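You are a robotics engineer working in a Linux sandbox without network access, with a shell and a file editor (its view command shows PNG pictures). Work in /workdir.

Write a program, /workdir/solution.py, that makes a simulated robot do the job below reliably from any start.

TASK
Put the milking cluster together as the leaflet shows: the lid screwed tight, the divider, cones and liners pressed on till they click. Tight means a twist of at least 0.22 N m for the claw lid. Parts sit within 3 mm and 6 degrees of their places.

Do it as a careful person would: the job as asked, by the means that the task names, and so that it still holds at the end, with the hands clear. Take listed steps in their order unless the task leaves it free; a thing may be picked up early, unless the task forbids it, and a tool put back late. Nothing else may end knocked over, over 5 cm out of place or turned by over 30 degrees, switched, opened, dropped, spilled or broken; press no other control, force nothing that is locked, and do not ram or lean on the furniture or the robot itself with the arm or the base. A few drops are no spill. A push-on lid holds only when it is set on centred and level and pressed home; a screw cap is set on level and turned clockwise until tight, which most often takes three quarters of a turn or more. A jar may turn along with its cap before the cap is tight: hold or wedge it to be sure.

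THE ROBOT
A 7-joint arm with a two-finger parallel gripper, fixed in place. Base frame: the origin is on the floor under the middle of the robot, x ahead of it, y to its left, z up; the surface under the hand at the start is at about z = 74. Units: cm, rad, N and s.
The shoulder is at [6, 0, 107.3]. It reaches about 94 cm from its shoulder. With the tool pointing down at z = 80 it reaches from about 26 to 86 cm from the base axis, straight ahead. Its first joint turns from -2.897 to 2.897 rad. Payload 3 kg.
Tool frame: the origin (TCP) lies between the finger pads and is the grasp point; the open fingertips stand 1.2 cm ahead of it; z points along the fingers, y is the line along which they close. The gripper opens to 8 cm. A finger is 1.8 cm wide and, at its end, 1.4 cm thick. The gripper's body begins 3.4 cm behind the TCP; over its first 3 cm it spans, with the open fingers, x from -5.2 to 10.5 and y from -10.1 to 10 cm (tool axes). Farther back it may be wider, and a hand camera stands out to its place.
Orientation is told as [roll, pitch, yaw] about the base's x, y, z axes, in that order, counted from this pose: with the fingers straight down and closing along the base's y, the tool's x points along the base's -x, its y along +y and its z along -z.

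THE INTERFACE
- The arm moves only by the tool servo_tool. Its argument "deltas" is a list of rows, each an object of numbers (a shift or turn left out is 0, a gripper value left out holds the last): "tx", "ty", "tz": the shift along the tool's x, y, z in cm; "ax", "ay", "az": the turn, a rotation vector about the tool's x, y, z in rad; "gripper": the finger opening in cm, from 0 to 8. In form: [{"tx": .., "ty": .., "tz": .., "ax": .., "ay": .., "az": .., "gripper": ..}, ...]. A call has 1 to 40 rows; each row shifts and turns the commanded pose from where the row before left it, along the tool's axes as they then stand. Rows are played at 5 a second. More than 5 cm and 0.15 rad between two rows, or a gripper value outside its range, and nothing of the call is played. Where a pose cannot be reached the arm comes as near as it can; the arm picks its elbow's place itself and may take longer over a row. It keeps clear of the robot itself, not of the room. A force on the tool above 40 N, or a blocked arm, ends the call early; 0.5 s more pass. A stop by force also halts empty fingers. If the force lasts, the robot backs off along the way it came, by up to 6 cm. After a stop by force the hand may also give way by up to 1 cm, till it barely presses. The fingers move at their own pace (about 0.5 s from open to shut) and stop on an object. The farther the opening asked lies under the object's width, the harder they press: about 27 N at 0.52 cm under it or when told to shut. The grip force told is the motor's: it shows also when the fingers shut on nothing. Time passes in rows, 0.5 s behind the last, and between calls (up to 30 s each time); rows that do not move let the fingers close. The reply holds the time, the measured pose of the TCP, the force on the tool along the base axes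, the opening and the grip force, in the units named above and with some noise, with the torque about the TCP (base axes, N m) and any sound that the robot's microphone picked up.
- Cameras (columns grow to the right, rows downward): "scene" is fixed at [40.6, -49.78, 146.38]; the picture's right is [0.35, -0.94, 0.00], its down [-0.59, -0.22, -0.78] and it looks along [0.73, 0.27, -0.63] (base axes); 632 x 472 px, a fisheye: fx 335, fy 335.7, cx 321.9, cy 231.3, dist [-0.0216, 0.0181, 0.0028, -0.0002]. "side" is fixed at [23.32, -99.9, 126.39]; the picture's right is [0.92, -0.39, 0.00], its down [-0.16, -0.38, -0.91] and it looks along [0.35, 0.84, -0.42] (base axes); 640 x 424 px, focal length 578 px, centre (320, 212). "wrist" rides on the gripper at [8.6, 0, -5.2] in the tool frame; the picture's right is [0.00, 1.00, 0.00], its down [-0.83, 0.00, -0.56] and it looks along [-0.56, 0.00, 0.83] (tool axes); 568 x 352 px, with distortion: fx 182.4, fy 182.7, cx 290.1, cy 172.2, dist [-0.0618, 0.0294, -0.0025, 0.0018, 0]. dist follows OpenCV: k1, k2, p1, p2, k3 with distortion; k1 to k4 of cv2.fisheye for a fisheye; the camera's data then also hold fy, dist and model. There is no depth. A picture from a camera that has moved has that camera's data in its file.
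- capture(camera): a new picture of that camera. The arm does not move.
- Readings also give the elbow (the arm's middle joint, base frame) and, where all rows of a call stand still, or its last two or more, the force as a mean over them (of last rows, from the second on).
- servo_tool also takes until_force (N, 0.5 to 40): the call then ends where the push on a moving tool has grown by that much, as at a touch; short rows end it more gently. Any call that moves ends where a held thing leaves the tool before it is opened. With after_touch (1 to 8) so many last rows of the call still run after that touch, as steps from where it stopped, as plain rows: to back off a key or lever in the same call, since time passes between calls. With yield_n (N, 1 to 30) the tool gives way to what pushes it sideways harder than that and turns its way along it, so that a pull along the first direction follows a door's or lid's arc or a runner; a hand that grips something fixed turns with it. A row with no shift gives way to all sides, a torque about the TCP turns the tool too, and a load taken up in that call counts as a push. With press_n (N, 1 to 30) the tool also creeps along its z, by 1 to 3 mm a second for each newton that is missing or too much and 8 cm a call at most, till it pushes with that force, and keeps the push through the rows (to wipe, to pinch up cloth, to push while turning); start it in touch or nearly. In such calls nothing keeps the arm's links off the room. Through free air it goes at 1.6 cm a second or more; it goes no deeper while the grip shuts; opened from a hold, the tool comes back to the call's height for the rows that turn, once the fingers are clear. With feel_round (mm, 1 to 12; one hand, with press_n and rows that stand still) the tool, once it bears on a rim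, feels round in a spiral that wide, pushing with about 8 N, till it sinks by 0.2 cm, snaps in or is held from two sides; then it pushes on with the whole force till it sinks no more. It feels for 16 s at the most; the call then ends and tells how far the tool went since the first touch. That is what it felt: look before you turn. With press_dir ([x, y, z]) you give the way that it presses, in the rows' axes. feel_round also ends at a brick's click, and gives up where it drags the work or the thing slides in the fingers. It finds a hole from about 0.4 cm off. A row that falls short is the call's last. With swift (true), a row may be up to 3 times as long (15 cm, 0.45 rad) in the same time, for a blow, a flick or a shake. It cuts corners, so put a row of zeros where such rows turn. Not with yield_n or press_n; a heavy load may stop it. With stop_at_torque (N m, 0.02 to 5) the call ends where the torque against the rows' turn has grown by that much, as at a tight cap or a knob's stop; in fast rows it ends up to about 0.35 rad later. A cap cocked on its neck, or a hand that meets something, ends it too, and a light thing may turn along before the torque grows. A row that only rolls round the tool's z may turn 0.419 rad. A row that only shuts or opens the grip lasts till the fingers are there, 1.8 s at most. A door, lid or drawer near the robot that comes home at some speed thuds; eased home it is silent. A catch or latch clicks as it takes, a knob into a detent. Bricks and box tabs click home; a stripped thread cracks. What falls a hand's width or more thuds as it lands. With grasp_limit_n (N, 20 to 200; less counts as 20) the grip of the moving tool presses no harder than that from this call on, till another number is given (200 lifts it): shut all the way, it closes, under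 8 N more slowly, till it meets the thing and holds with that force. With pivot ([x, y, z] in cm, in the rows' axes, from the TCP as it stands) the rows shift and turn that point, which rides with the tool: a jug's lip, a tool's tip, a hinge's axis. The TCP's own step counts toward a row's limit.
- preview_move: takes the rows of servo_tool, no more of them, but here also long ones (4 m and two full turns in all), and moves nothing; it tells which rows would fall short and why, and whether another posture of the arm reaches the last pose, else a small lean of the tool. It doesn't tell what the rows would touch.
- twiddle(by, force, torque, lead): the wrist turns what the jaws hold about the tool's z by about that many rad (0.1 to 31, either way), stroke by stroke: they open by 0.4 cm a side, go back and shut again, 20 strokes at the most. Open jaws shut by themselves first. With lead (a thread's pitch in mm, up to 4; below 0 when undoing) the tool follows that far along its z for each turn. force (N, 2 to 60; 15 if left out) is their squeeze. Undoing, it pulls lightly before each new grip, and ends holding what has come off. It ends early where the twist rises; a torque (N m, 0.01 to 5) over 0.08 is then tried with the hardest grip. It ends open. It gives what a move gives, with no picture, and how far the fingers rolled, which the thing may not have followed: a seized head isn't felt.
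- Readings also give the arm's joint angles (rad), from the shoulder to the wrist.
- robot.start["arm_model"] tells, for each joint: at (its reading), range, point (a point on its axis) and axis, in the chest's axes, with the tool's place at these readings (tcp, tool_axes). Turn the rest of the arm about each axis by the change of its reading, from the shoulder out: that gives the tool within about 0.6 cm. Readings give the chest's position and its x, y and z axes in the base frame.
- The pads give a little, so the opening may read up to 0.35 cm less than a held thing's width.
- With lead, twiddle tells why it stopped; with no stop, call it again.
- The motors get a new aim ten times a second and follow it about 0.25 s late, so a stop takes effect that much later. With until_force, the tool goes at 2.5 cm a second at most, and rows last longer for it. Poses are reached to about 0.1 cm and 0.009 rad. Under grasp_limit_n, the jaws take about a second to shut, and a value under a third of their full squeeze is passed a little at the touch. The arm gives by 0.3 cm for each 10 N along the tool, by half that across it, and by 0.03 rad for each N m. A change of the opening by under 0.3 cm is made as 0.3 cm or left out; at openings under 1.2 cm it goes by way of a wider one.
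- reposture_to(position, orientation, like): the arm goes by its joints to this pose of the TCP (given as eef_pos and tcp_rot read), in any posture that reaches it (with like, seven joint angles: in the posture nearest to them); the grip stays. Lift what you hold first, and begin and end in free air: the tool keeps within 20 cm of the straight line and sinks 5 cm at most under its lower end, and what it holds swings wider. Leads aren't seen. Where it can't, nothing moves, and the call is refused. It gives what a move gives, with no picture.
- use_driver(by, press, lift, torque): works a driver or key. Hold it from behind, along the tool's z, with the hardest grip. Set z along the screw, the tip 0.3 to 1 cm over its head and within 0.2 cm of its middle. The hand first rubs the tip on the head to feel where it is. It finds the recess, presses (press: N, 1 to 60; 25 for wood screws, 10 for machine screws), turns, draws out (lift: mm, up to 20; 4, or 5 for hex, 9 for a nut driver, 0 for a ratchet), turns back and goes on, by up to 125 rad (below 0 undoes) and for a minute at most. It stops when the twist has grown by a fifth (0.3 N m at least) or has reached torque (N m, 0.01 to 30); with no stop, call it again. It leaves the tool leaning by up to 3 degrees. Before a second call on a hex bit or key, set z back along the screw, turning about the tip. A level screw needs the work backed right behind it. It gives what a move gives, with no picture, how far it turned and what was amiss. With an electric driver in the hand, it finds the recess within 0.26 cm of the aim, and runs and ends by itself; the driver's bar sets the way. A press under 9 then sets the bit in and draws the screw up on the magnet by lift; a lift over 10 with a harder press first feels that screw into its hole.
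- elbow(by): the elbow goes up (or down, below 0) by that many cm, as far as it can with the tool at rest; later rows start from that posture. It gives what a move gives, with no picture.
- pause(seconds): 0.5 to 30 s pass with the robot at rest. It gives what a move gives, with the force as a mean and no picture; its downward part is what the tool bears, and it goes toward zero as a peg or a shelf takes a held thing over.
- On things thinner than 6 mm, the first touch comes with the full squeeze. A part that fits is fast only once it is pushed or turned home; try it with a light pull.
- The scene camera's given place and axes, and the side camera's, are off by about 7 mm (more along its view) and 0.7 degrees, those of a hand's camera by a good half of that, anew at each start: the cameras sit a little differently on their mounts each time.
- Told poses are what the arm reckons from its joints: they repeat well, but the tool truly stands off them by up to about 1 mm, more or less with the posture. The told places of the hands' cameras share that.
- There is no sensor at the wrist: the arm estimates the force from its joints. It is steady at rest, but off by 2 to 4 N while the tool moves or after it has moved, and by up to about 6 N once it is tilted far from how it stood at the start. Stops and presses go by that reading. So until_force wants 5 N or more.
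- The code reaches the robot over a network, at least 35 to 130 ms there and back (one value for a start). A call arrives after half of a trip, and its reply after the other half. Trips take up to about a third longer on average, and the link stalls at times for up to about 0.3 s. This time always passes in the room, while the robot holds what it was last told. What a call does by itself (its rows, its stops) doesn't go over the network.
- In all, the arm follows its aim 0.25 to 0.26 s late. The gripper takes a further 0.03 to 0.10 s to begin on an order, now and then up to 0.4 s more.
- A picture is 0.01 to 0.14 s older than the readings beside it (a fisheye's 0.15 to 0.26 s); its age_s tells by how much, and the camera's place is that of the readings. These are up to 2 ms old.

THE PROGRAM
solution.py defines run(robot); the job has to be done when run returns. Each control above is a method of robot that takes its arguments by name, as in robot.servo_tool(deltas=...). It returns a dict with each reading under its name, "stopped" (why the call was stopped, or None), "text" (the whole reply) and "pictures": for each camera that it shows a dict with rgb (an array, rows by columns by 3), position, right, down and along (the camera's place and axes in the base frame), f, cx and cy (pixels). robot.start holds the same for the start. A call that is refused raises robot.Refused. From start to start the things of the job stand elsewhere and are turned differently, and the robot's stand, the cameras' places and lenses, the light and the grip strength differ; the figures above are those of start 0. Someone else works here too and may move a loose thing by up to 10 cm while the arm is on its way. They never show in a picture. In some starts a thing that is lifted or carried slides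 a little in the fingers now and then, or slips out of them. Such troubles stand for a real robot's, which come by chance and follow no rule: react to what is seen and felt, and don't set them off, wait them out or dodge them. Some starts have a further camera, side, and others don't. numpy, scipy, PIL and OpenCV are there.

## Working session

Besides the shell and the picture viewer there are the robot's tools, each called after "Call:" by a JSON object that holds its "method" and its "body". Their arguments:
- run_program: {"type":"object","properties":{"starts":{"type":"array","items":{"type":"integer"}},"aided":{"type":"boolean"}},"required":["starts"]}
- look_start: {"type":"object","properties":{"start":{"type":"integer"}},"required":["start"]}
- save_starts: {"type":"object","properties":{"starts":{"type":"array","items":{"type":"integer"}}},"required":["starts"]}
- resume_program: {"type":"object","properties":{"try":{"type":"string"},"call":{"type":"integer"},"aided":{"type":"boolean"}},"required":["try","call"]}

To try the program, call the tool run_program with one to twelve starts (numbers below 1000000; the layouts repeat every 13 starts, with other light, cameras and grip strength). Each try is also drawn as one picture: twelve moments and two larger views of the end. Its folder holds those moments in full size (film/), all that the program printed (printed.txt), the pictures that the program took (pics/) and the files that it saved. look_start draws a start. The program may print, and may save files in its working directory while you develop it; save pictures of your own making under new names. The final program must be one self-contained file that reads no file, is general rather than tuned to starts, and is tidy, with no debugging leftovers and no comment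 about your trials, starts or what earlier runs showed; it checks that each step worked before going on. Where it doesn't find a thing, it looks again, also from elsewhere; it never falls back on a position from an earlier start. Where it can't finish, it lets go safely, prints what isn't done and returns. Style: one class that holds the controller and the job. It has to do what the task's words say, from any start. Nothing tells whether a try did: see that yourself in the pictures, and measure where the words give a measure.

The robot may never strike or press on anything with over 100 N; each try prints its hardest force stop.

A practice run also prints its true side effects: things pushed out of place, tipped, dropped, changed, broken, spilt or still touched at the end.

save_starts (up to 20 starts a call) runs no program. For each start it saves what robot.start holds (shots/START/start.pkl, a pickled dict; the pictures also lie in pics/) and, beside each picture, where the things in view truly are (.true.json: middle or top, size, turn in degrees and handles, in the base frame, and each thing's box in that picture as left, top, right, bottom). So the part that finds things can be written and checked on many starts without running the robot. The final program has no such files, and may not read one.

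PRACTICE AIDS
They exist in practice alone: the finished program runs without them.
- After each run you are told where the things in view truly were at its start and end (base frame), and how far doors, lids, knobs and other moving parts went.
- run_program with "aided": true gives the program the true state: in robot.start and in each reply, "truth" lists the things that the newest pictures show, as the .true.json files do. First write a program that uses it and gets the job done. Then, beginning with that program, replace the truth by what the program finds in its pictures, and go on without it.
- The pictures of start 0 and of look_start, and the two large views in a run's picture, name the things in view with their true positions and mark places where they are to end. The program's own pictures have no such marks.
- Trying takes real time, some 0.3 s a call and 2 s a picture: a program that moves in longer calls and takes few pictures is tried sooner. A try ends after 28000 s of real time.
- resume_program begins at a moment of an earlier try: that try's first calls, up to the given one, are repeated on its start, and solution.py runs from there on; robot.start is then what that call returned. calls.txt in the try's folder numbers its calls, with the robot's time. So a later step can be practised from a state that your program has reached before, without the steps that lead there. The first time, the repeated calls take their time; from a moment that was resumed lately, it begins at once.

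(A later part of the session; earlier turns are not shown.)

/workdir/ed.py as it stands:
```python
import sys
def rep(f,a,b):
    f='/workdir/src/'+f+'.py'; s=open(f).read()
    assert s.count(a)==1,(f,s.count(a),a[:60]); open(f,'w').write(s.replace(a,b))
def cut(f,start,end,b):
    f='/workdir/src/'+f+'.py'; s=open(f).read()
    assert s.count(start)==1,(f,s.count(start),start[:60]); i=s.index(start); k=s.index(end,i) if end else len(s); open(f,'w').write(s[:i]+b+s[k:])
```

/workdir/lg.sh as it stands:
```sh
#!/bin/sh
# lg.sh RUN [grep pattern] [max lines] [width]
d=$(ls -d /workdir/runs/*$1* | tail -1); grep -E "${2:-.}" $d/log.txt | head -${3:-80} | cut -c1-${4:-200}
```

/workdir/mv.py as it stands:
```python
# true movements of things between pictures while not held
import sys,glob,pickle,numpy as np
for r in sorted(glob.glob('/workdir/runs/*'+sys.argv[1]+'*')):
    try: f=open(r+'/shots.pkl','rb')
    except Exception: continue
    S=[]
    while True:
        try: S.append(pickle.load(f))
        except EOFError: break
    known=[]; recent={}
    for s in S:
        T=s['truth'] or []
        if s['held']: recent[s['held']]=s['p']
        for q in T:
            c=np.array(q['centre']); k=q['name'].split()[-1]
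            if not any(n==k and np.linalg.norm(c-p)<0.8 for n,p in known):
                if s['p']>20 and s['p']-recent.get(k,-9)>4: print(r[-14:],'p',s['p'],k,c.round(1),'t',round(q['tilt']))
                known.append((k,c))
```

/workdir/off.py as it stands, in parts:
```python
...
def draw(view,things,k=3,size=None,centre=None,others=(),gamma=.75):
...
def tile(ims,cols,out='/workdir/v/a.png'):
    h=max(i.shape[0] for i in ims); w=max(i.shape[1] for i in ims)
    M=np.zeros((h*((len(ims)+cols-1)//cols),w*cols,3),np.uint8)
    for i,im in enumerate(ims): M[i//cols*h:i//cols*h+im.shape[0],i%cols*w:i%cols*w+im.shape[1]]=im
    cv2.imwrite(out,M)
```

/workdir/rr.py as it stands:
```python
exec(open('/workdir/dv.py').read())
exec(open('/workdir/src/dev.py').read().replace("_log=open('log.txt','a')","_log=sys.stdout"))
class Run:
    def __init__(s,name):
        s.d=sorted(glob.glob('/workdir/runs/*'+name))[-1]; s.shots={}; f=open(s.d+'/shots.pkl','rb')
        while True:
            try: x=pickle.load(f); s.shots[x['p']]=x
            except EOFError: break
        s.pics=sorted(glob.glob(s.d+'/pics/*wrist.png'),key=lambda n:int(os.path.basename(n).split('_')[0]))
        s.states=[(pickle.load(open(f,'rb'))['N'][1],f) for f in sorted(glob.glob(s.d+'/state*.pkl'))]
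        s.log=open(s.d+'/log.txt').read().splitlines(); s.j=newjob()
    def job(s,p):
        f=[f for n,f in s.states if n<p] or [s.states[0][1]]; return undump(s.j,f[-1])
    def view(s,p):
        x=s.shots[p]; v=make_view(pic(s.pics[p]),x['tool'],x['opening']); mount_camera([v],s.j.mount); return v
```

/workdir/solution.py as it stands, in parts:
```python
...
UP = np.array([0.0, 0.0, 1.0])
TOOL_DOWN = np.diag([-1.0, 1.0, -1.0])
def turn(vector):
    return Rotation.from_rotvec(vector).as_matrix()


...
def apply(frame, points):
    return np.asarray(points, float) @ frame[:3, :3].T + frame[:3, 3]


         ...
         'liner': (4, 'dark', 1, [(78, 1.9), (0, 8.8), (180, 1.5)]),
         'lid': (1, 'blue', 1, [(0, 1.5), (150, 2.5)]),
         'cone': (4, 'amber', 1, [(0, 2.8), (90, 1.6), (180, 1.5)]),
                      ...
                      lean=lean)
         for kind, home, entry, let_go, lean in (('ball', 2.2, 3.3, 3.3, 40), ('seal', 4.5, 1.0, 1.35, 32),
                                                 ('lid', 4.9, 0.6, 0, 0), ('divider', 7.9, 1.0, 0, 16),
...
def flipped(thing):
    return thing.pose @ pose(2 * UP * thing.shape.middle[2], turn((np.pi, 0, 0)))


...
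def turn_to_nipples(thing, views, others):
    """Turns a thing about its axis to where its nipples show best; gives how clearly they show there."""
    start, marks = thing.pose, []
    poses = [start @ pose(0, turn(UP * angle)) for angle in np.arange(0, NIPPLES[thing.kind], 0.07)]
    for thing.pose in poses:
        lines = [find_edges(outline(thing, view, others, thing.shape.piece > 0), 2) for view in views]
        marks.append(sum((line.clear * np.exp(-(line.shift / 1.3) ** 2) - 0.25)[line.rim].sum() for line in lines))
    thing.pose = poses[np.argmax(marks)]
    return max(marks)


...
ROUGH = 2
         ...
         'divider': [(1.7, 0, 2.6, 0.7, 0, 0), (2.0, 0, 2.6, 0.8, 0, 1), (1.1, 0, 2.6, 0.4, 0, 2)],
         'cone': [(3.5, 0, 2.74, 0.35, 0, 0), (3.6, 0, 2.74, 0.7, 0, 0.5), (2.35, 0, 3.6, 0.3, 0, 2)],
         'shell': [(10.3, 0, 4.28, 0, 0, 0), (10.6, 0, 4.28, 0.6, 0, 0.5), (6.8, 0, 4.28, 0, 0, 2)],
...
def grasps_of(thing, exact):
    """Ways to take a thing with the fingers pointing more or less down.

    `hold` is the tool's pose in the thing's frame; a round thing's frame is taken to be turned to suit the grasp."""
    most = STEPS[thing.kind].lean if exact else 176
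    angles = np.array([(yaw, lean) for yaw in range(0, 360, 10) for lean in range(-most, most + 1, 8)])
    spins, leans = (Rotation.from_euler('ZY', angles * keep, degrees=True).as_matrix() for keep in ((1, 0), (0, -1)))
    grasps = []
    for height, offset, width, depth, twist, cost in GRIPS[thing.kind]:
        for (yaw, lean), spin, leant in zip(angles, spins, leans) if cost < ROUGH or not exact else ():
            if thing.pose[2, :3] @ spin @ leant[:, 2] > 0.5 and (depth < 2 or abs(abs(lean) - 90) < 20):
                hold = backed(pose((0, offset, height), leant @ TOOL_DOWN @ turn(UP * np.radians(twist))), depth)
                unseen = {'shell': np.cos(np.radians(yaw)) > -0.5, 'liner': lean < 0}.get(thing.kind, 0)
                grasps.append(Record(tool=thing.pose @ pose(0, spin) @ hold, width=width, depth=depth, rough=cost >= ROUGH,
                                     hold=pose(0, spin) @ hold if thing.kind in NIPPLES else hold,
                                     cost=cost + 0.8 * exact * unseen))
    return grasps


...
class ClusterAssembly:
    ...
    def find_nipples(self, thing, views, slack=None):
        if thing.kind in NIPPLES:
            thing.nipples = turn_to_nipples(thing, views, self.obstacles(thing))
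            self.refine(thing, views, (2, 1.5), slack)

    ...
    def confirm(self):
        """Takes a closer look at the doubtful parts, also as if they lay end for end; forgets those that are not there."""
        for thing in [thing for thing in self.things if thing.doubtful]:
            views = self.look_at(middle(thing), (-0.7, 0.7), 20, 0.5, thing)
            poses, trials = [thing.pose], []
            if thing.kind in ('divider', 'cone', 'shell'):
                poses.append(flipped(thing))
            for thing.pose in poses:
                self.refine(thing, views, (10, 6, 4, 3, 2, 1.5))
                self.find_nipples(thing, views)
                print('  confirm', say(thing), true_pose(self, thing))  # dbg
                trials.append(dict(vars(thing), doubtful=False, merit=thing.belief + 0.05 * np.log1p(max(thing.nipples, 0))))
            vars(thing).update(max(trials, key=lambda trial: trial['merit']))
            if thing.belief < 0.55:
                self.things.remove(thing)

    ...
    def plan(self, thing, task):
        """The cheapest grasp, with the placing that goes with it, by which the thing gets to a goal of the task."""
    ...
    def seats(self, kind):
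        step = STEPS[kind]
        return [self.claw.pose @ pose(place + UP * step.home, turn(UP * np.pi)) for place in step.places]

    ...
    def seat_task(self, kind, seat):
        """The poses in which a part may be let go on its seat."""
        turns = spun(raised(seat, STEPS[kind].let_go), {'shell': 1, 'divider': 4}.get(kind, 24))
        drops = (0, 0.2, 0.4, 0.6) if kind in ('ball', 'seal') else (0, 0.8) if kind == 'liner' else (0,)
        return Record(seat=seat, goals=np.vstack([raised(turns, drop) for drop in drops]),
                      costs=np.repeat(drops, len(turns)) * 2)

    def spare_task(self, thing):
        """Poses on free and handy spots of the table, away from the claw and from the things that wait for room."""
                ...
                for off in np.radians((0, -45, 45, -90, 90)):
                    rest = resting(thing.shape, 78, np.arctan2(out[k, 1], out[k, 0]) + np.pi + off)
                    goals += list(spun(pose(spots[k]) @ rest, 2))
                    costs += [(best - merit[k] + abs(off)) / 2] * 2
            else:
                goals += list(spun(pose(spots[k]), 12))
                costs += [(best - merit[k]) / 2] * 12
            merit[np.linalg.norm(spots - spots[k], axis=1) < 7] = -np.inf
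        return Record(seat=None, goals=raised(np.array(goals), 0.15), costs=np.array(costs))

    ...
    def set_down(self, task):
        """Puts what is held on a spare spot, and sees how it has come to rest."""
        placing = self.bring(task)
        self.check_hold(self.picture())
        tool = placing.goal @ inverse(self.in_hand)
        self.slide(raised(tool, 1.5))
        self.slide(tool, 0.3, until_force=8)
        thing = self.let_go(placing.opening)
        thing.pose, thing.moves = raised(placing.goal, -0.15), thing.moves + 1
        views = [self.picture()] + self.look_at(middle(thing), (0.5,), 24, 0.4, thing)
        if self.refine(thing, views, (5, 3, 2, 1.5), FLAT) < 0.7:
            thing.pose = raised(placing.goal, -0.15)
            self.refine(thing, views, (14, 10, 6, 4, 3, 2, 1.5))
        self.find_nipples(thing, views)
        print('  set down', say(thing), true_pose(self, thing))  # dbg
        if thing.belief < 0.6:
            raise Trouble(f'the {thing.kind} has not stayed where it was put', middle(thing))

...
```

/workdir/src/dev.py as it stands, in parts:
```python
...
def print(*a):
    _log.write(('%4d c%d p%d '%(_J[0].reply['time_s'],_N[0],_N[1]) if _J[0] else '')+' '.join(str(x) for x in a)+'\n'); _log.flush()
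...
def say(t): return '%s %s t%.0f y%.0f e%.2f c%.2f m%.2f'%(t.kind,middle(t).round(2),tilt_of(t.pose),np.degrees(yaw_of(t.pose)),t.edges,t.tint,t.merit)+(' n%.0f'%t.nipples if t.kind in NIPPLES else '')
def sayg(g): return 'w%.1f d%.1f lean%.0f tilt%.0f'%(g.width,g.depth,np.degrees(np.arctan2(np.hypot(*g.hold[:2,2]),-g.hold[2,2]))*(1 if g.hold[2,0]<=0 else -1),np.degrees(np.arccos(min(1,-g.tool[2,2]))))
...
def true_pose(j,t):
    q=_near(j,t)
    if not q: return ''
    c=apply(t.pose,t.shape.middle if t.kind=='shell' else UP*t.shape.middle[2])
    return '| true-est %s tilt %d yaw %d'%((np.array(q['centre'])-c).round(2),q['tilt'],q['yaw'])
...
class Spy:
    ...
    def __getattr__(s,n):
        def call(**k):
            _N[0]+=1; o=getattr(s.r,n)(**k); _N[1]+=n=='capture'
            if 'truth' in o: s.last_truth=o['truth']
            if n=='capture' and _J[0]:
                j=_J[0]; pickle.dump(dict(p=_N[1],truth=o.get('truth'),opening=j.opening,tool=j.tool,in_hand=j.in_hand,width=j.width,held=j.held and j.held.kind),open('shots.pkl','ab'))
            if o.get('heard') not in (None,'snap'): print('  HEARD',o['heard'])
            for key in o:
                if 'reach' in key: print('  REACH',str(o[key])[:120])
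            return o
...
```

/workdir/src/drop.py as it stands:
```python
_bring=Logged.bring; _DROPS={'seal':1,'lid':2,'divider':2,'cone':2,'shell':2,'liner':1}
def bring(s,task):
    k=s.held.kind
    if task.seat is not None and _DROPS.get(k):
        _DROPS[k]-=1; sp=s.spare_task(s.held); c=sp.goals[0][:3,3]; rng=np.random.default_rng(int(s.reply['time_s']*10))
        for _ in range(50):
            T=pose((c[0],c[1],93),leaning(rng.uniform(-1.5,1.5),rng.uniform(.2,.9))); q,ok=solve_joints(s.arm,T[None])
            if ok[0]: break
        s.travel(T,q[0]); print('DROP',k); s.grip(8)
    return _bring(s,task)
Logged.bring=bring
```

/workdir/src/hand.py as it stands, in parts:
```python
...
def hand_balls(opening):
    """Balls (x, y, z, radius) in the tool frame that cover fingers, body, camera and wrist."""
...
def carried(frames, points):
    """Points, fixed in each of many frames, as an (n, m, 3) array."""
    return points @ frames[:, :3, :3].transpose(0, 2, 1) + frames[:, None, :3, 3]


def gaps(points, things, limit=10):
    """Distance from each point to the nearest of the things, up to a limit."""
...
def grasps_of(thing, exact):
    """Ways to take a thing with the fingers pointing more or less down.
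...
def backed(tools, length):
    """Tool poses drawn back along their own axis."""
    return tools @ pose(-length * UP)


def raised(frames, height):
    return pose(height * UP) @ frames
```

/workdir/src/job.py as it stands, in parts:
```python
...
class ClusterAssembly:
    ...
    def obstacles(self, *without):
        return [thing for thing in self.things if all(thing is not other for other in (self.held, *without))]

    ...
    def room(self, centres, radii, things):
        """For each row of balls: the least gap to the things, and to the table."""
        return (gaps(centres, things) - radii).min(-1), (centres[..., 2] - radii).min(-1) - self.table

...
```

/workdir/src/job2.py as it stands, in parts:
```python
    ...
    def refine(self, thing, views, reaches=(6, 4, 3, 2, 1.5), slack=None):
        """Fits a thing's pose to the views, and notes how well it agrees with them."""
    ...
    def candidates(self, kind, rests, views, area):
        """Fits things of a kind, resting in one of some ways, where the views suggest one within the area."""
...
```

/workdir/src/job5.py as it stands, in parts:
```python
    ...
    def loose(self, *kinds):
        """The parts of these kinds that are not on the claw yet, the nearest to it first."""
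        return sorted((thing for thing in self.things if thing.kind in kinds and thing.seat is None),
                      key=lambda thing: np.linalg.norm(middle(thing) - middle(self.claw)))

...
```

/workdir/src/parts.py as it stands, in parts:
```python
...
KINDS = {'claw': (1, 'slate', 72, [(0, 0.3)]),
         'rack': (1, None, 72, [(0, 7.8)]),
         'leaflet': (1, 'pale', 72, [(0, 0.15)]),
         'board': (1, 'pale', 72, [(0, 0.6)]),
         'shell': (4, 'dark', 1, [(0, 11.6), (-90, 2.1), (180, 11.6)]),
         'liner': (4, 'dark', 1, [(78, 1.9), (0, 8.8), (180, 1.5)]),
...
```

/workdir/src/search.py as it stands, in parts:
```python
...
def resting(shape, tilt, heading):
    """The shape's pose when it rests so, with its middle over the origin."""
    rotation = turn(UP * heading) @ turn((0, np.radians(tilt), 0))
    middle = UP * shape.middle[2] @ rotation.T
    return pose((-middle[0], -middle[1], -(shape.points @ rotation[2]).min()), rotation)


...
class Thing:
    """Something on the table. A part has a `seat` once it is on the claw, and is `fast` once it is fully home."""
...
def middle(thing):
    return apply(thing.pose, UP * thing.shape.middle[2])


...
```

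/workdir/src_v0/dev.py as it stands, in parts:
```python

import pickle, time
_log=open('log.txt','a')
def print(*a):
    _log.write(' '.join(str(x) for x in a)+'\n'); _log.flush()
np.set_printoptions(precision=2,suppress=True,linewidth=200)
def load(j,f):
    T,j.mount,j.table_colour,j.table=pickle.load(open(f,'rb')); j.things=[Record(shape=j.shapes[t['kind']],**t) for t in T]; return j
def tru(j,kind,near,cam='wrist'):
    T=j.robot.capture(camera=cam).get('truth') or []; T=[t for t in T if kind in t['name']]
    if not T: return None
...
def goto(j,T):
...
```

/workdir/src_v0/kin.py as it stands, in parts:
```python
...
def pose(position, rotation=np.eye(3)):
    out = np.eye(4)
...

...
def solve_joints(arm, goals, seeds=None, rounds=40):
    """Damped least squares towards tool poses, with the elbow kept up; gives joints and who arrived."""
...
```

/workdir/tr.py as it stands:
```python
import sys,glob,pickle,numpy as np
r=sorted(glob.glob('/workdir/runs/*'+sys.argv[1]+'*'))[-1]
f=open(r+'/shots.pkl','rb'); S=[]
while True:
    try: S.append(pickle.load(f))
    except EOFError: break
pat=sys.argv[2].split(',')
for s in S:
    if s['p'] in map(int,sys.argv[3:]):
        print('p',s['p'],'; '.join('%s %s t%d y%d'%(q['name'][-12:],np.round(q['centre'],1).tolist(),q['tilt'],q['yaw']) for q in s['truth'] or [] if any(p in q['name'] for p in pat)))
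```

```bash
cd /workdir
for s in 28 32 33 35 37 38; do echo == $s; ./lg.sh 027_start$s 'TROUBLE|HEARD|Error|passed its limit' 6 170; done; echo; ./lg.sh 027_start34 'TROUBLE|HEARD|Error|seal|Giving' 8 170; echo; ./lg.sh 027_start36 . 3000 175 | grep -v push | grep -E 'lid|twiddle|divider|TROUBLE|seal|lowered' | sed -n 3,26p
```

```text
== 28
 404 c290 p42 TROUBLE the shell has not stayed where it was put [46.78 42.18 79.9 ] p [46.26, 40.44, 95.28] F [-0.7, 0.3, -0.9] g 5.27/0.1  
== 32
 488 c336 p48 TROUBLE the lid slipped out [63.4  50.93 74.  ] p [63.4, 50.93, 83.38] F [0.7, 0.2, -1.9] g 0.78/0.1 stopped in row 8: the held thing left the tool; the com
 539 c378 p55 TROUBLE the lid slipped out [63.62 50.36 74.  ] p [63.62, 50.36, 79.86] F [0.4, 0.0, -1.9] g 0.0/0.0 stopped in row 4: the held thing left the tool; the com
 708 c476 p68 TROUBLE the fingers missed the divider [73.75 29.2  75.1 ] p [73.79, 29.21, 76.48] F [0.2, -1.2, -0.2] g 3.32/31.3  
 742 c502 p73 TROUBLE the divider is not where it was [74.58 29.1  75.6 ] p [74.76, 29.33, 80.38] F [0.4, -0.3, -0.8] g 4.6/0.1  
1880 c1382 p164 TROUBLE the hand did not get to its place [ 83.   -38.03  79.71] p [82.68, -37.86, 80.35] F [0.2, 0.2, -1.1] g 8.0/0.1 stopped in row 4: the arm was block
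== 33
== 35
 723 c561 p70 TROUBLE the cone is not where it was [59.29 54.81 76.15] p [59.62, 54.39, 81.32] F [2.4, -0.3, -1.5] g 4.75/0.1  
== 37
 371 c287 p42 TROUBLE the shell has moved [ 56.48 -14.36  79.9 ] p [56.52, -14.32, 92.32] F [-0.6, 1.3, 0.0] g 6.31/0.0  
 840 c655 p79 TROUBLE the shell has moved [ 64.02 -28.52  79.9 ] p [63.94, -28.46, 92.33] F [0.7, 1.3, 1.6] g 6.31/0.0  
1170 c933 p116 TROUBLE the shell is not where it was [ 61.78 -42.88  79.89] p [62.29, -42.1, 87.75] F [0.1, 2.5, 0.8] g 6.29/0.0  
== 38
 363 c269 p39     push [-0.69 -0.21  0.42] p [66.9, 2.12, 80.83] F [1.4, 0.1, 0.4] g 5.88/37.5 stopped in row 2: the force on the tool passed its limit at 40 N (the  
 551 c401 p54 TROUBLE the cone is not where it was [50.66 16.53 76.15] p [50.62, 16.57, 81.28] F [-0.1, 1.8, 1.9] g 4.74/0.0  
 650 c489 p63 TROUBLE the fingers missed the cone [85.14 30.46 76.15] p [85.13, 30.49, 77.84] F [1.5, 0.0, 3.2] g 3.37/36.5  
 696 c527 p68 TROUBLE the fingers missed the cone [85.03 30.49 76.15] p [84.92, 30.46, 77.8] F [0.5, 0.7, 0.1] g 3.37/37.5  

  90 c69 p18   found seal [78.09 49.91 75.8 ] t0 y-0 e0.95 c0.99 m1.42
 189 c131 p26 TROUBLE the liner slipped out [56.9  51.75 74.  ] p [56.9, 51.75, 81.7] F [0.7, -2.4, -1.4] g 0.0/26.0 stopped in row 5: the held thing left the tool; the c
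 274 c196 p35 TROUBLE no seal can be taken [78.09 49.9  75.8 ] p [70.34, 12.66, 86.43] F [0.8, -0.8, -1.2] g 3.04/0.0  
 289 c209 p38 TROUBLE no seal can be taken [78.05 49.93 75.8 ] p [76.19, 38.53, 97.18] F [0.2, -1.1, 0.2] g 8.0/0.1  
 305 c223 p41 TROUBLE no seal can be taken [78.06 49.94 75.8 ] p [76.17, 38.6, 97.19] F [0.2, -1.1, -1.4] g 8.0/0.2  
 321 c237 p44 TROUBLE no seal can be taken [78.06 49.94 75.8 ] p [76.14, 38.54, 97.16] F [1.2, -1.3, 0.2] g 8.0/0.1  
 337 c251 p47 TROUBLE no seal can be taken [78.07 49.93 75.8 ] p [76.17, 38.57, 97.2] F [0.6, 0.3, -0.5] g 8.0/0.1  
 353 c265 p50 TROUBLE no seal can be taken [78.05 49.93 75.8 ] p [76.22, 38.61, 97.19] F [0.2, -0.1, -0.7] g 8.0/0.1  

  92 c70 p18   found divider [80.35  4.11 75.1 ] t0 y40 e0.86 c0.91 m1.31 n212
 148 c100 p21   lowered 0.04 p [67.02, 7.01, 80.93] F [0.3, -0.7, 0.4] g 1.85/28.4   | true-est [-0.12 -0.11 -0.04] tilt 0 yaw 50
 156 c107 p22 plan seal [77.68 45.31 75.8 ] t0 y-0 e0.94 c0.98 m1.41 seat cost 2.2 w0.4 d0.8 lean16 tilt16 []
 165 c113 p23   track seal [77.68 45.37 75.8 ] t0 y-0 e0.72 c0.91 m1.41 shift 0.06 turn 0.0 | true-est [ 0.02 -0.07  0.  ] tilt 0 yaw -87
 173 c119 p24   track seal [77.72 45.39 75.8 ] t0 y-0 e0.65 c0.85 m1.41 shift 0.04 turn -0.0 | true-est [-0.02 -0.09  0.  ] tilt 0 yaw -87
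 200 c139 p25   hold seal e0.75 [-0.12 -0.   -0.13] across 0.18 [ 0.2 -0.2 -0. ] | true-est [-0.02 -0.02  0.09] tilt 0 yaw -41
 207 c145 p25   lowered 0.09 p [65.22, 4.86, 80.93] F [-2.1, -0.6, 3.2] g 0.42/27.9   | true-est [0.   0.03 0.06] tilt 0 yaw -41
 235 c167 p28   inspect seal [67.02  7.03 78.84] t3 y135 e0.56 c0.79 m1.41 [0.03 0.04 0.14] | true-est [ 0.08 -0.03 -0.14] tilt 0 yaw -42
 278 c200 p31   inspect seal [67.06  7.03 78.81] t0 y135 e0.65 c0.82 m1.41 [0.07 0.04 0.11] | true-est [-0.06 -0.03 -0.11] tilt 0 yaw -42
 278 c200 p31 plan lid [67.65 15.69 76.45] t0 y0 e0.77 c0.91 m1.26 seat cost 1.5 w6.0 d0.4 lean0 tilt0 ['shell']
 318 c231 p36 plan lid [67.65 15.69 76.45] t0 y0 e0.77 c0.91 m1.26 seat cost 1.6 w6.0 d0.4 lean0 tilt0 []
 324 c236 p37   track lid [67.7  15.64 76.45] t0 y0 e0.59 c0.76 m1.26 shift 0.07 turn -0.0 | true-est [-0.1   0.06  0.05] tilt 0 yaw -172
 331 c242 p38   track lid [67.76 15.64 76.45] t0 y0 e0.47 c0.75 m1.26 shift 0.06 turn 0.0 | true-est [-0.16  0.06  0.05] tilt 0 yaw -172
 343 c251 p38 TROUBLE the lid slipped out [67.69 15.61 74.  ] p [67.69, 15.61, 83.84] F [1.5, -0.7, -0.3] g 1.05/0.0 stopped in row 8: the held thing left the tool; the comman
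 360 c265 p41   on seat? lid [67.22  6.54 81.04] t11 y180 e0.37 c0.00 m0.00
 360 c265 p41   found lid [68.32 23.12 76.73] t9 y0 e0.52 c0.80 m1.07
 373 c274 p43   confirm lid [68.38 22.93 76.76] t4 y-0 e0.48 c0.86 m1.07 | true-est [-0.18  0.47 -0.86] tilt 145 yaw 26
 373 c274 p43 plan lid [68.38 22.93 76.76] t4 y-0 e0.48 c0.86 m0.64 seat cost 0.3 w6.0 d0.4 lean0 tilt4 []
 379 c279 p44   track lid [68.14 22.82 76.76] t4 y-5 e0.27 c0.75 m0.64 shift 0.26 turn -4.4 | true-est [ 0.06  0.58 -0.86] tilt 145 yaw 26
 379 c279 p44 TROUBLE the lid is not where it was [68.38 22.93 76.76] p [68.07, 22.51, 84.15] F [1.8, -0.7, -0.8] g 7.97/0.1  
 394 c292 p47 plan lid [68.3  23.18 76.73] t1 y-0 e0.49 c0.78 m0.64 seat cost 0.4 w6.0 d0.4 lean0 tilt1 []
 400 c297 p48   track lid [67.82 23.19 76.73] t1 y-2 e0.29 c0.72 m0.64 shift 0.48 turn -1.1 | true-est [ 0.38  0.21 -0.83] tilt 145 yaw 26
 400 c297 p48 TROUBLE the lid is not where it was [68.3  23.18 76.73] p [68.44, 23.22, 84.15] F [1.8, -1.4, -0.7] g 7.97/0.1  
 421 c313 p51 plan lid [68.43 23.38 76.81] t15 y-0 e0.43 c0.80 m0.64 seat cost 0.3 w6.0 d0.4 lean0 tilt15 []
```

```bash
cd /workdir && python3 mv.py 027_start | cut -c5- | head -14; for s in 28 32 33 35 36 37 38; do grep -A3 'plan lid' runs/027_start$s/log.txt | grep -E 'gripped' | head -3| sed "s/^/$s/" | cut -c1-100; done; grep -v '^$' runs/027_start37/printed.txt | head -5 | cut -c1-200; grep -n 'stop' runs/027_start37/calls.txt | head -3 | cut -c1-200;  cat > t5.py <<'E'
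exec(open('rr.py').read())
R=Run('027_start34'); j=R.job(36); t=j.loose('seal')[0]; print(say(t)); [print(say(o)) for o in j.things if o is not t and gaps(middle(t)[None],[o],20)[0]<14]
G=grasps_of(t,False); T=np.array([g.tool for g in G]); q,ok=solve_joints(j.arm,T); print(len(G),ok.sum())
B=hand_balls(1.4); fr,h=j.room(carried(T,B[:,:3]),B[:,3],j.obstacles(t)); 
for k in np.flatnonzero(ok)[np.argsort(-np.minimum(fr,h)[ok])][:5]: print(sayg(G[k]),T[k,:3,3],'free %.2f h %.2f'%(fr[k],h[k]),solve_joints(j.arm,backed(T[k:k+1],8),q[k:k+1],12)[1],solve_joints(j.arm,raised(T[k:k+1],8),q[k:k+1],12)[1])
E
python3 t5.py | cut -c1-150; grep -n "def solve_joints" -A32 src/kin.py | cut -c1-150 | cut -d- -f2-
```

```text
27_start32 p 56 lid [63.5 50.  76. ] t 0
27_start32 p 73 divider [77.5 35.1 75.9] t 0
27_start36 p 39 lid [68.2 23.4 75.9] t 145
28 441 c321 p47   gripped p [77.24, 12.03, 75.7] F [-0.6, -0.6, -0.3] g 5.89/31.1  
32 486 c335 p48   gripped p [63.41, 50.94, 75.41] F [0.5, -1.1, -1.7] g 5.9/30.9  
32 538 c377 p55   gripped p [63.61, 50.31, 75.4] F [0.5, 0.0, -1.5] g 5.88/30.6  
32 590 c419 p62   gripped p [63.43, 50.07, 75.33] F [0.6, 0.1, -1.5] g 5.8/30.5  
33 432 c324 p48   gripped p [45.73, 9.6, 75.41] F [0.3, 2.4, -2.2] g 5.78/45.5  
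35 330 c255 p38   gripped p [48.46, 50.88, 75.38] F [0.6, 1.3, 0.2] g 5.89/30.6  
36 341 c250 p38   gripped p [67.77, 15.64, 75.86] F [1.1, 0.8, 0.0] g 5.9/27.6  
36 441 c330 p53   gripped p [68.41, 23.51, 76.19] F [0.4, 1.2, -1.1] g 5.95/27.7  
37 455 c358 p52   gripped p [66.86, 12.42, 76.4] F [0.4, 1.0, 0.4] g 5.85/26.7  
38 348 c258 p38   gripped p [61.32, 19.64, 75.36] F [1.2, -0.9, 0.3] g 5.88/36.7  
seal [78.09 49.9  75.8 ] t0 y-0 e0.95 c0.99 m1.42
board [78.11 40.91 74.8 ] t0 y-0 e0.55 c0.55 m1.05
2160 239
w0.4 d1.1 lean-40 tilt40 [75.26 49.68 76.64] free 0.47 h 1.27 [ True] [ True]
w0.4 d1.1 lean-40 tilt40 [75.26 50.18 76.64] free 0.41 h 1.27 [ True] [ True]
w0.4 d1.1 lean-48 tilt48 [75.24 49.57 76.54] free 0.39 h 1.19 [ True] [ True]
w0.4 d1.1 lean-48 tilt48 [75.23 50.07 76.54] free 0.37 h 1.19 [ True] [ True]
w0.4 d1.1 lean-40 tilt40 [75.34 49.19 76.64] free 0.36 h 1.27 [ True] [ True]
53:def solve_joints(arm, goals, seeds=None, rounds=40):
    """Damped least squares towards tool poses, with the elbow kept up; gives joints and who arrived."""
    joints = np.array(np.broadcast_to(natural_joints(arm, goals) if seeds is None else seeds, (len(goals), 7)))
    ease = np.array([1, 1, 0.25, 1, 1, 1, 1.0])
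    middle = (arm.low[6] + arm.high[6]) / 2
    for count in range(rounds):
        frames = forward(arm, joints)
        tool = frames[:, 7]
        spin = Rotation.from_matrix(goals[:, :3, :3] @ tool[:, :3, :3].transpose(0, 2, 1)).as_rotvec()
        error = np.hstack([(goals[:, :3, 3] - tool[:, :3, 3]) / 30, spin])
        if np.abs(error).max(initial=0) < 1e-4:
            break
        axes = np.einsum('nkij,kj->nki', frames[:, :7, :3, :3], arm.axes)
        points = np.einsum('nkij,kj->nki', frames[:, :7, :3, :3], arm.points) + frames[:, :7, :3, 3]
        jacobian = np.concatenate([np.cross(axes, tool[:, None, :3, 3] - points) / 30, axes], 2)
        jacobian = (jacobian * ease[:, None]).transpose(0, 2, 1)
        gram = jacobian @ jacobian.transpose(0, 2, 1) + 1e-3 * np.eye(6)
        step = ease * np.einsum('nik,ni->nk', jacobian, np.linalg.solve(gram, error[..., None])[..., 0])
        joints += step * np.minimum(1, 0.5 / (np.abs(step).max(1, keepdims=True) + 1e-9))
        roll = wrapped(joints[:, 6] - middle) + middle
        joints = np.clip(joints, arm.low, arm.high)
        if seeds is None and count < rounds / 2:
            joints[:, 6] = roll
    return joints, (np.abs(error).max(1) < 2e-3) & (np.abs(joints[:, 6] - middle) <= arm.high[6] - middle + 1e-6)


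def make_arm(start):
    model, chest = start['arm_model'], np.array(start['chest position'])
    limits = np.array(model['range'])
    low, high = limits[:, 0] + 0.15, limits[:, 1] - 0.15
    low[3] = 0.56
    tool = Rotation.from_matrix(np.array(model['tool_axes']).T).as_matrix()
    return Record(at=np.array(model['at']), axes=unit(np.array(model['axis'])), low=low, high=high,
```

```bash
cd /workdir && cat > t6.py <<'E'
exec(open('rr.py').read())
R=Run('027_start36'); j=R.job(38); j.things.remove(j.loose('lid')[0]); V=[R.view(p) for p in (39,40,41)]; W=[R.view(p) for p in (42,43)]
T=[t for r in KINDS['lid'][3] for t in j.candidates('lid',[r],V,(49,85,-2,34))]
for t in sorted(T,key=lambda t:-t.merit)[:4]: print(say(t))
ims=[]; best=[]
for h in range(8):
    t=Thing('lid',j.shapes['lid'],pose((68.3,23.1,74))@resting(j.shapes['lid'],145,h*np.pi/4)); j.refine(t,W,(10,6,4,3,2,1.5)); best.append(t)
print([round(t.belief,2) for t in best]); t=max(best,key=lambda t:t.belief); print(say(t))
tile([draw(v,[t],2.4,110,middle(t),j.things,.8) for v in V+W],5)
E
python3 t6.py
```

```text
lid [68.41 22.97 77.2 ] t13 y-0 e0.60 c0.85 m1.14
lid [68.34 22.74 75.57] t161 y-8 e0.58 c0.78 m1.03
[0.0, np.float64(0.92), np.float64(0.93), np.float64(0.55), 0.0, 0.0, np.float64(0.56), np.float64(0.6)]
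lid [68.25 23.43 75.9 ] t146 y55 e0.93 c0.93 m0.00
```

View /workdir/v/a.png

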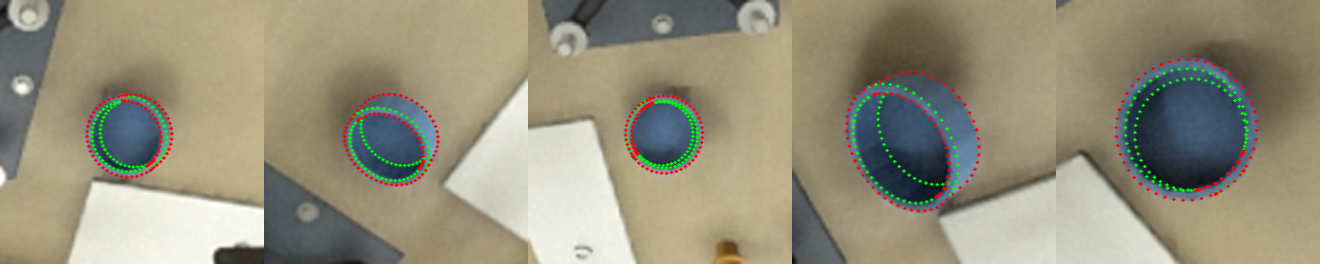

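```bash
cd /workdir && cat > p4.py <<'E'
from ed import *
cut('job2',"            poses, trials = [thing.pose], []","            for thing.pose in poses:","""            poses, trials = [thing.pose, flipped(thing)], []
            for tilt, _ in KINDS[thing.kind][3]:
                poses += [pose((*middle(thing)[:2], self.table + 0.3)) @ resting(thing.shape, tilt, heading)
                          for heading in np.radians(range(0, 360, 30 if tilt % 180 else 360))]
""")
rep('job2',"                print('  confirm', say(thing), true_pose(self, thing))  # dbg\n","")
rep('job2',"            if thing.belief < 0.55:\n","            print('  confirm', say(thing), true_pose(self, thing), np.sort([t['merit'] for t in trials])[-4:])  # dbg\n            if thing.belief < 0.55:\n")
rep('job2',"also as if they lay end for end;","trying every way they may lie;")
rep('job2',"                self.find_nipples(thing, views)\n                trials.append","                thing.nipples = 0\n                if thing.belief > 0.4:\n                    self.find_nipples(thing, views)\n                trials.append")
rep('parts',"(150, 2.5)","(146, 2.5)")
rep('parts',"('seal', 4.5, 1.0, 1.35, 32)","('seal', 4.5, 1.0, 1.35, 48)")
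rep('job3',"        return Record(seat=None, goals=raised(np.array(goals), 0.15), costs=np.array(costs))",
"""        drops = (0, 0.5, 1) if thing.kind == 'seal' else (0,)
        return Record(seat=None, goals=np.vstack([raised(np.array(goals), 0.15 + drop) for drop in drops]),
                      costs=np.add.outer(drops, costs).ravel())""")
rep('job4',"thing.pose, thing.moves = raised(placing.goal, -0.15), thing.moves + 1","landed = raised(placing.goal, self.table - apply(placing.goal, thing.shape.points)[:, 2].min())\n        thing.pose, thing.moves = landed, thing.moves + 1")
rep('job4',"            thing.pose = raised(placing.goal, -0.15)\n","            thing.pose = landed\n")
rep('hand',"                hold = backed(pose((0, offset, height), leant @ TOOL_DOWN @ turn(UP * np.radians(twist))), depth)",
"""                over_flange = 0.015 * abs(lean) * (thing.kind == 'cone' and abs(lean) < 30 and cost < ROUGH)
                hold = backed(pose((0, offset, height + over_flange), leant @ TOOL_DOWN @ turn(UP * np.radians(twist))), depth)""")
rep('hand',"'cone': [(3.5, 0, 2.74, 0.35, 0, 0), (3.6, 0, 2.74, 0.7, 0, 0.5)","'cone': [(3.5, 0, 2.74, 0.42, 0, 0), (3.6, 0, 2.74, 0.7, 0, 0.5)")
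rep('dev',"            for key in o:","            if 'limit' in (o.get('stopped') or ''): print('  STOP',n,o['stopped'][-75:-52],o['eef_pos'],[f.name for f in traceback.extract_stack()][-7:-3])\n            for key in o:")
E
python3 p4.py && sed -i "s/o\['stopped'\]\[-75:-52\]/o['stopped'].split('limit')[1][:9]/" src/dev.py && ./build.sh src/dev.py src/drop.py && tail -3 solution.py | cut -c1-80 && cat > t5.py <<'E'
exec(open('rr.py').read())
R=Run('027_start34'); j=R.job(36); t=j.loose('seal')[0]; p=j.plan(t,j.seat_task('seal',j.seats('seal')[0])); print(p and (p.cost,sayg(p.grasp),p.blockers)); p=j.plan(t,j.spare_task(t)); print(p and (p.cost,sayg(p.grasp),p.blockers))
E
python3 t5.py; cat build.sh
```

```text
        s.travel(T,q[0]); print('DROP',k); s.grip(8)
    return _bring(s,task)
Logged.bring=bring
(np.float64(3.192445332138682), 'w0.4 d0.8 lean-40 tilt40', [])
(np.float64(3.28689673284235), 'w0.4 d0.8 lean-40 tilt40', [])
#!/bin/sh
cd /workdir; cat src/kin.py src/shapes.py src/fit.py src/parts.py src/search.py src/hand.py src/job*.py "$@" > solution.py
```

Call:
{"method": "run_program", "body": {"starts": [34,36,42], "aided": true}}

```text
start 34: the program ran to its end; ended at 2422 s after 1931 calls; force stops 0; side effects: none; picture: runs/028_start34/film.png
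truly, at the start (base frame, cm): valve ball middle [70.2, 29.1, 75.0], turned 52.0 degrees; claw seal middle [78.0, 50.0, 75.8], turned -90.0 degrees; teat cup shell middle [66.1, -34.6, 79.9], turned -132.0 degrees; teat cup shell middle [57.7, -3.3, 79.9], turned 81.0 degrees; teat cup shell middle [48.5, -11.3, 79.9], turned 69.0 degrees; teat cup shell middle [58.4, -16.0, 79.9], turned 9.0 degrees; claw lid middle [57.5, 23.1, 76.3], turned 139.0 degrees; air divider middle [60.7, 42.6, 75.1], turned -117.0 degrees; amber sight cone middle [47.5, 33.1, 76.1], turned -63.0 degrees; teat cup liner middle [73.7, 8.4, 77.3], turned -47.0 degrees; amber sight cone middle [81.0, 20.7, 76.1], turned -151.0 degrees; teat cup liner middle [88.1, -25.1, 76.1], turned -36.0 degrees; amber sight cone middle [66.2, 63.7, 76.1], turned 84.0 degrees; teat cup liner middle [77.2, 1.5, 76.1], turned -134.0 degrees; amber sight cone middle [47.8, 49.2, 76.1], turned 92.0 degrees; teat cup liner middle [50.9, -25.9, 76.1], turned 177.0 degrees
truly, at the end (base frame, cm): valve ball middle [67.0, 11.9, 77.2], turned -32.0 degrees; claw seal middle [69.3, -34.0, 76.9], turned 135.0 degrees; teat cup shell middle [66.1, -34.6, 79.9], turned -132.0 degrees; teat cup shell middle [57.7, -3.3, 79.9], turned 81.0 degrees; teat cup shell middle [48.5, -11.3, 79.9], turned 69.0 degrees; teat cup shell middle [58.4, -16.0, 79.9], turned 9.0 degrees; claw lid middle [57.5, 23.1, 76.3], turned 139.0 degrees; air divider middle [60.7, 42.6, 75.1], turned -117.0 degrees; amber sight cone middle [47.5, 33.1, 76.1], turned -63.0 degrees; teat cup liner middle [56.7, 33.9, 76.1], turned 76.0 degrees; amber sight cone middle [81.0, 20.7, 76.1], turned -151.0 degrees; teat cup liner middle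 [48.6, 60.1, 76.1], turned -18.0 degrees; amber sight cone middle [66.2, 63.7, 76.1], turned 84.0 degrees; teat cup liner middle [59.2, 53.7, 76.1], turned 90.0 degrees; amber sight cone middle [47.8, 49.2, 76.1], turned 92.0 degrees; teat cup liner middle [50.9, -25.9, 76.1], turned 177.0 degrees

start 36: the program ran to its end; ended at 592 s after 435 calls; force stops 0; side effects: none; picture: runs/028_start36/film.png
truly, at the start (base frame, cm): valve ball middle [60.8, 46.4, 75.0], turned 60.0 degrees; claw seal middle [77.7, 45.3, 75.8], turned -87.0 degrees; teat cup shell middle [66.7, -25.0, 79.9], turned -74.0 degrees; teat cup shell middle [55.8, 2.5, 79.9], turned -68.0 degrees; teat cup shell middle [62.8, -35.1, 79.9], turned -43.0 degrees; teat cup shell middle [82.3, -45.9, 79.9], turned 9.0 degrees; claw lid middle [67.6, 15.7, 76.5], turned -172.0 degrees; air divider middle [80.4, 4.1, 75.1], turned 41.0 degrees; amber sight cone middle [51.7, 26.9, 76.1], turned -90.0 degrees; teat cup liner middle [62.1, -10.7, 76.1], turned -162.0 degrees; amber sight cone middle [44.8, 43.7, 76.1], turned -32.0 degrees; teat cup liner middle [65.6, -43.8, 76.1], turned 46.0 degrees; amber sight cone middle [66.1, 53.9, 76.1], turned -52.0 degrees; teat cup liner middle [54.0, -38.6, 76.1], turned -108.0 degrees; amber sight cone middle [63.5, 40.0, 76.1], turned -83.0 degrees; teat cup liner middle [55.8, -26.7, 76.1], turned 167.0 degrees
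truly, at the end (base frame, cm): valve ball middle [67.1, 7.0, 77.2], turned 126.0 degrees; claw seal middle [67.0, 7.0, 78.7], turned 74.0 degrees; teat cup shell middle [66.7, -25.0, 79.9], turned -74.0 degrees; teat cup shell middle [53.6, 37.7, 79.9], turned -62.0 degrees; teat cup shell middle [62.8, -35.1, 79.9], turned -43.0 degrees; teat cup shell middle [82.3, -45.9, 79.9], turned 9.0 degrees; claw lid middle [59.8, 42.2, 75.9], turned -51.0 degrees; air divider middle [80.4, 4.1, 75.1], turned 41.0 degrees; amber sight cone middle [51.7, 26.9, 76.1], turned -90.0 degrees; teat cup liner middle [62.1, -10.7, 76.1], turned -162.0 degrees; amber sight cone middle [44.8, 43.7, 76.1], turned -32.0 degrees; teat cup liner middle [65.6, -43.8, 76.1], turned 46.0 degrees; amber sight cone middle [66.1, 53.9, 76.1], turned -52.0 degrees; teat cup liner middle [54.0, -38.6, 76.1], turned -108.0 degrees; amber sight cone middle [62.6, 38.3, 76.1], turned -93.0 degrees; teat cup liner middle [55.8, -26.7, 76.1], turned 167.0 degrees

start 42: the program ran to its end; ended at 666 s after 483 calls; force stops 0; side effects: none; picture: runs/028_start42/film.png
truly, at the start (base frame, cm): valve ball middle [53.3, 46.2, 75.0], turned -71.0 degrees; claw seal middle [77.7, 39.3, 75.8], turned -92.0 degrees; teat cup shell middle [75.5, -49.7, 79.9], turned 105.0 degrees; teat cup shell middle [54.3, -11.0, 79.9], turned 165.0 degrees; teat cup shell middle [54.3, -26.1, 79.9], turned 85.0 degrees; teat cup shell middle [62.6, -44.2, 79.9], turned -3.0 degrees; claw lid middle [79.1, 20.1, 76.8], turned 15.0 degrees; air divider middle [81.4, 4.2, 75.1], turned 51.0 degrees; amber sight cone middle [60.5, 25.0, 76.1], turned -52.0 degrees; teat cup liner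 middle [64.7, 23.7, 76.1], turned 153.0 degrees; amber sight cone middle [54.9, 53.5, 76.1], turned 117.0 degrees; teat cup liner middle [79.4, -8.7, 76.1], turned -153.0 degrees; amber sight cone middle [80.4, 11.4, 76.1], turned 79.0 degrees; teat cup liner middle [70.2, -24.6, 76.3], turned -19.0 degrees; amber sight cone middle [67.3, 34.5, 76.1], turned -91.0 degrees; teat cup liner middle [66.8, -34.9, 76.1], turned -169.0 degrees
truly, at the end (base frame, cm): valve ball middle [67.0, 1.9, 77.2], turned -147.0 degrees; claw seal middle [67.0, 2.0, 78.7], turned 16.0 degrees; teat cup shell middle [75.5, -49.7, 79.9], turned 105.0 degrees; teat cup shell middle [54.3, -11.0, 79.9], turned 165.0 degrees; teat cup shell middle [54.3, -26.1, 79.9], turned 85.0 degrees; teat cup shell middle [62.6, -44.2, 79.9], turned -3.0 degrees; claw lid middle [71.9, 50.8, 75.9], turned -37.0 degrees; air divider middle [81.4, 4.2, 75.1], turned 51.0 degrees; amber sight cone middle [60.5, 25.0, 76.1], turned -52.0 degrees; teat cup liner middle [64.7, 23.7, 76.1], turned 153.0 degrees; amber sight cone middle [54.9, 53.5, 76.1], turned 117.0 degrees; teat cup liner middle [54.5, 35.3, 76.1], turned 105.0 degrees; amber sight cone middle [80.4, 11.4, 76.1], turned 79.0 degrees; teat cup liner middle [70.2, -24.6, 76.3], turned -19.0 degrees; amber sight cone middle [67.3, 34.5, 76.1], turned -91.0 degrees; teat cup liner middle [66.8, -34.9, 76.1], turned -169.0 degrees
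```

```bash
cd /workdir; for s in 34 36 42; do echo == $s; grep -A400 DROP runs/028_start$s/log.txt | grep -E 'DROP|TROUBLE|confirm|found|plan|Giving|Error' | head -11 | cut -c1-165; done; python3 tr.py 028_start34 seal 40 41 42 60
```

```text
== 34
 288 c211 p34 DROP seal
 290 c212 p34 TROUBLE the seal slipped out [ 64.81 -24.2   74.  ] p [64.81, -24.2, 92.96] F [-1.0, -0.6, -1.1] g 7.98/0.0  thud
 308 c227 p37   found seal [ 74.84 -33.54  74.73] t22 y1 e0.55 c0.54 m0.66
 320 c237 p39   confirm seal [ 74.79 -33.3   74.92] t8 y1 e0.44 c0.61 m0.52 | true-est [-1.79 -0.2   1.88] tilt 109 yaw 115 [0.14 0.49 0.52]
 468 c363 p73 TROUBLE a seal is nowhere to be seen [67.11 11.97 76.8 ] p [64.36, 8.75, 97.68] F [1.5, 0.6, -1.0] g 7.98/0.0  
 559 c438 p93   found seal [ 74.95 -34.    74.27] t12 y0 e0.43 c0.56 m0.56
 577 c447 p95   confirm seal [ 74.78 -33.27  74.88] t11 y1 e0.45 c0.56 m0.50 | true-est [-1.78 -0.23  1.92] tilt 109 yaw 115 [0.12 0.45 0.5 ]
 645 c510 p112 TROUBLE a seal is nowhere to be seen [67.11 11.97 76.8 ] p [65.17, 8.16, 97.65] F [-0.6, 0.0, -0.6] g 7.98/0.0  
 739 c586 p132   found seal [ 75.23 -34.07  74.05] t6 y0 e0.44 c0.58 m0.60
 760 c597 p134   confirm seal [ 75.02 -33.36  75.04] t21 y-1 e0.47 c0.59 m0.53 | true-est [-2.02 -0.14  1.76] tilt 109 yaw 115 [0.   0.   0.53]
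 830 c660 p151   found seal [ 74.75 -33.69  75.41] t28 y0 e0.40 c0.46 m0.52
== 36
 200 c134 p24 DROP seal
 202 c135 p24 TROUBLE the seal slipped out [54.03 38.05 74.  ] p [54.03, 38.05, 92.99] F [0.5, -0.4, 0.2] g 8.0/0.1  thud
 222 c151 p27   found seal [61.47 48.71 74.2 ] t0 y0 e0.98 c0.99 m1.48
 234 c161 p29   confirm seal [61.51 48.77 74.2 ] t0 y0 e0.89 c0.97 m0.93 | true-est [-0.01 -0.07 -0.  ] tilt 180 yaw 78 [0.93 0.93 0.93]
 234 c161 p29 plan seal [61.51 48.77 74.2 ] t0 y0 e0.89 c0.97 m0.93 seat cost 1.4 w0.4 d1.1 lean0 tilt0 []
 340 c243 p38 plan lid [67.65 15.68 76.45] t0 y0 e0.76 c0.91 m1.25 seat cost 1.5 w6.0 d0.4 lean0 tilt0 ['shell']
 340 c243 p38 plan shell [56.34  2.7  79.9 ] t0 y-159 e0.86 c0.86 m1.16 n33 spare cost 0.1 w4.3 d0.0 lean0 tilt0 []
 383 c277 p43 plan lid [67.65 15.68 76.45] t0 y0 e0.76 c0.91 m1.25 seat cost 1.6 w6.0 d0.4 lean0 tilt0 []
 407 c294 p45 DROP lid
 408 c295 p45 TROUBLE the lid slipped out [64.04 30.08 74.  ] p [64.04, 30.08, 93.0] F [1.2, -1.3, 1.6] g 8.0/0.0  thud
 425 c309 p48   found lid [69.59 29.19 76.  ] t0 y-0 e0.84 c0.82 m1.26
== 42
 265 c174 p29 DROP seal
 266 c175 p29 TROUBLE the seal slipped out [62.6  45.08 74.  ] p [62.6, 45.08, 92.98] F [1.9, -1.2, -4.0] g 7.98/0.1  thud
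 282 c189 p32   found seal [60.34 41.53 74.2 ] t0 y0 e0.98 c1.00 m1.47
 294 c199 p34   confirm seal [60.34 41.58 74.2 ] t0 y-0 e0.83 c0.99 m0.91 | true-est [ 0.06 -0.08  0.  ] tilt 180 yaw 22 [0.9  0.9  0.91]
 294 c199 p34 plan seal [60.34 41.58 74.2 ] t0 y-0 e0.83 c0.99 m0.91 seat cost 1.3 w0.4 d1.1 lean0 tilt0 []
 401 c283 p43 plan lid [79.17 20.15 76.8 ] t0 y-0 e0.83 c0.78 m1.19 seat cost 0.7 w6.0 d0.8 lean0 tilt0 []
 433 c307 p45 DROP lid
 434 c308 p45 TROUBLE the lid slipped out [62.61 45.02 74.  ] p [62.61, 45.02, 92.99] F [-0.1, -1.5, -2.8] g 7.95/0.0  thud
 450 c322 p48   found lid [72.35 51.14 76.46] t15 y0 e0.38 c0.55 m0.78
 466 c333 p50   confirm lid [71.83 50.87 76.2 ] t134 y-158 e0.39 c0.54 m0.46 | true-est [ 0.07 -0.07 -0.3 ] tilt 145 yaw -37 [0.33 0.44 0.46 0.46]
 540 c395 p67   found lid [71.82 50.6  76.17] t136 y-152 e0.50 c0.62 m0.85
p 40 claw seal [73.0, -33.5, 76.8] t109 y115
p 41 claw seal [73.0, -33.5, 76.8] t109 y115
p 42 claw seal [73.0, -33.5, 76.8] t109 y115
p 60 claw seal [73.0, -33.5, 76.8] t109 y115
```

```bash
cd /workdir && grep -A400 'DROP lid' runs/028_start36/log.txt | grep -E 'DROP|TROUBLE|confirm|Giving|Error' | sed -n 4,8p | cut -c1-165;  grep -A400 'DROP lid' runs/028_start42/log.txt | grep -E 'DROP|TROUBLE|confirm|Giving|Error' | sed -n 4,6p | cut -c1-165; cat > t6.py <<'E'
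exec(open('rr.py').read())
ims=[]
R=Run('028_start42'); j=R.job(45); j.things.remove(j.loose('lid')[0]); W=[R.view(p) for p in (49,50)]; best=[]
for h in range(12):
    t=Thing('lid',j.shapes['lid'],pose((71.9,50.8,74))@resting(j.shapes['lid'],146,h*np.pi/6)); j.refine(t,W,(10,6,4,3,2,1.5)); best.append(t)
t=max(best,key=lambda t:t.belief); print(say(t)); ims+=[draw(v,[t],2.4,110,middle(t),j.things,.8) for v in W]
R=Run('028_start34'); j=R.job(34); ims+=[draw(R.view(p),[],2.4,110,np.array([73,-33.5,76.8]),j.things,.8) for p in (36,38,39)]
tile(ims,5)
E
python3 t6.py
```

```text
 471 c344 p52 DROP lid
 472 c345 p52 TROUBLE the lid slipped out [64.05 30.06 74.  ] p [64.05, 30.06, 93.02] F [-1.8, -0.8, 0.1] g 8.0/0.1  thud
 504 c369 p57   confirm lid [59.96 42.25 75.87] t145 y59 e0.88 c0.94 m0.91 | true-est [-0.16 -0.05  0.03] tilt 144 yaw -51 [0.89 0.9  0.9  0.91]
 515 c379 p59   confirm cone [62.7  38.33 76.15] t0 y0 e0.77 c0.64 m0.70 | true-est [-0.1  -0.03 -0.05] tilt 0 yaw -93 [0.61 0.65 0.7  0.7 ]
 515 c379 p59 TROUBLE no lid can be taken [59.96 42.25 75.87] p [63.52, 39.41, 87.71] F [1.5, -0.3, -2.0] g 8.0/0.1  
 565 c407 p69   confirm lid [71.82 50.88 75.77] t142 y-127 e0.71 c0.56 m0.63 | true-est [ 0.08 -0.08  0.13] tilt 145 yaw -37 [0.49 0.62 0.62 0.63]
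 565 c407 p69 TROUBLE no lid can be taken [71.82 50.88 75.77] p [70.9, 46.35, 86.97] F [1.3, -3.0, -0.2] g 7.95/0.0  
 584 c422 p72 TROUBLE no lid can be taken [71.82 50.86 75.75] p [75.11, 39.8, 97.18] F [1.4, -0.8, -0.4] g 7.95/0.1  
lid [71.83 50.87 75.74] t142 y-126 e0.63 c0.59 m0.00
```

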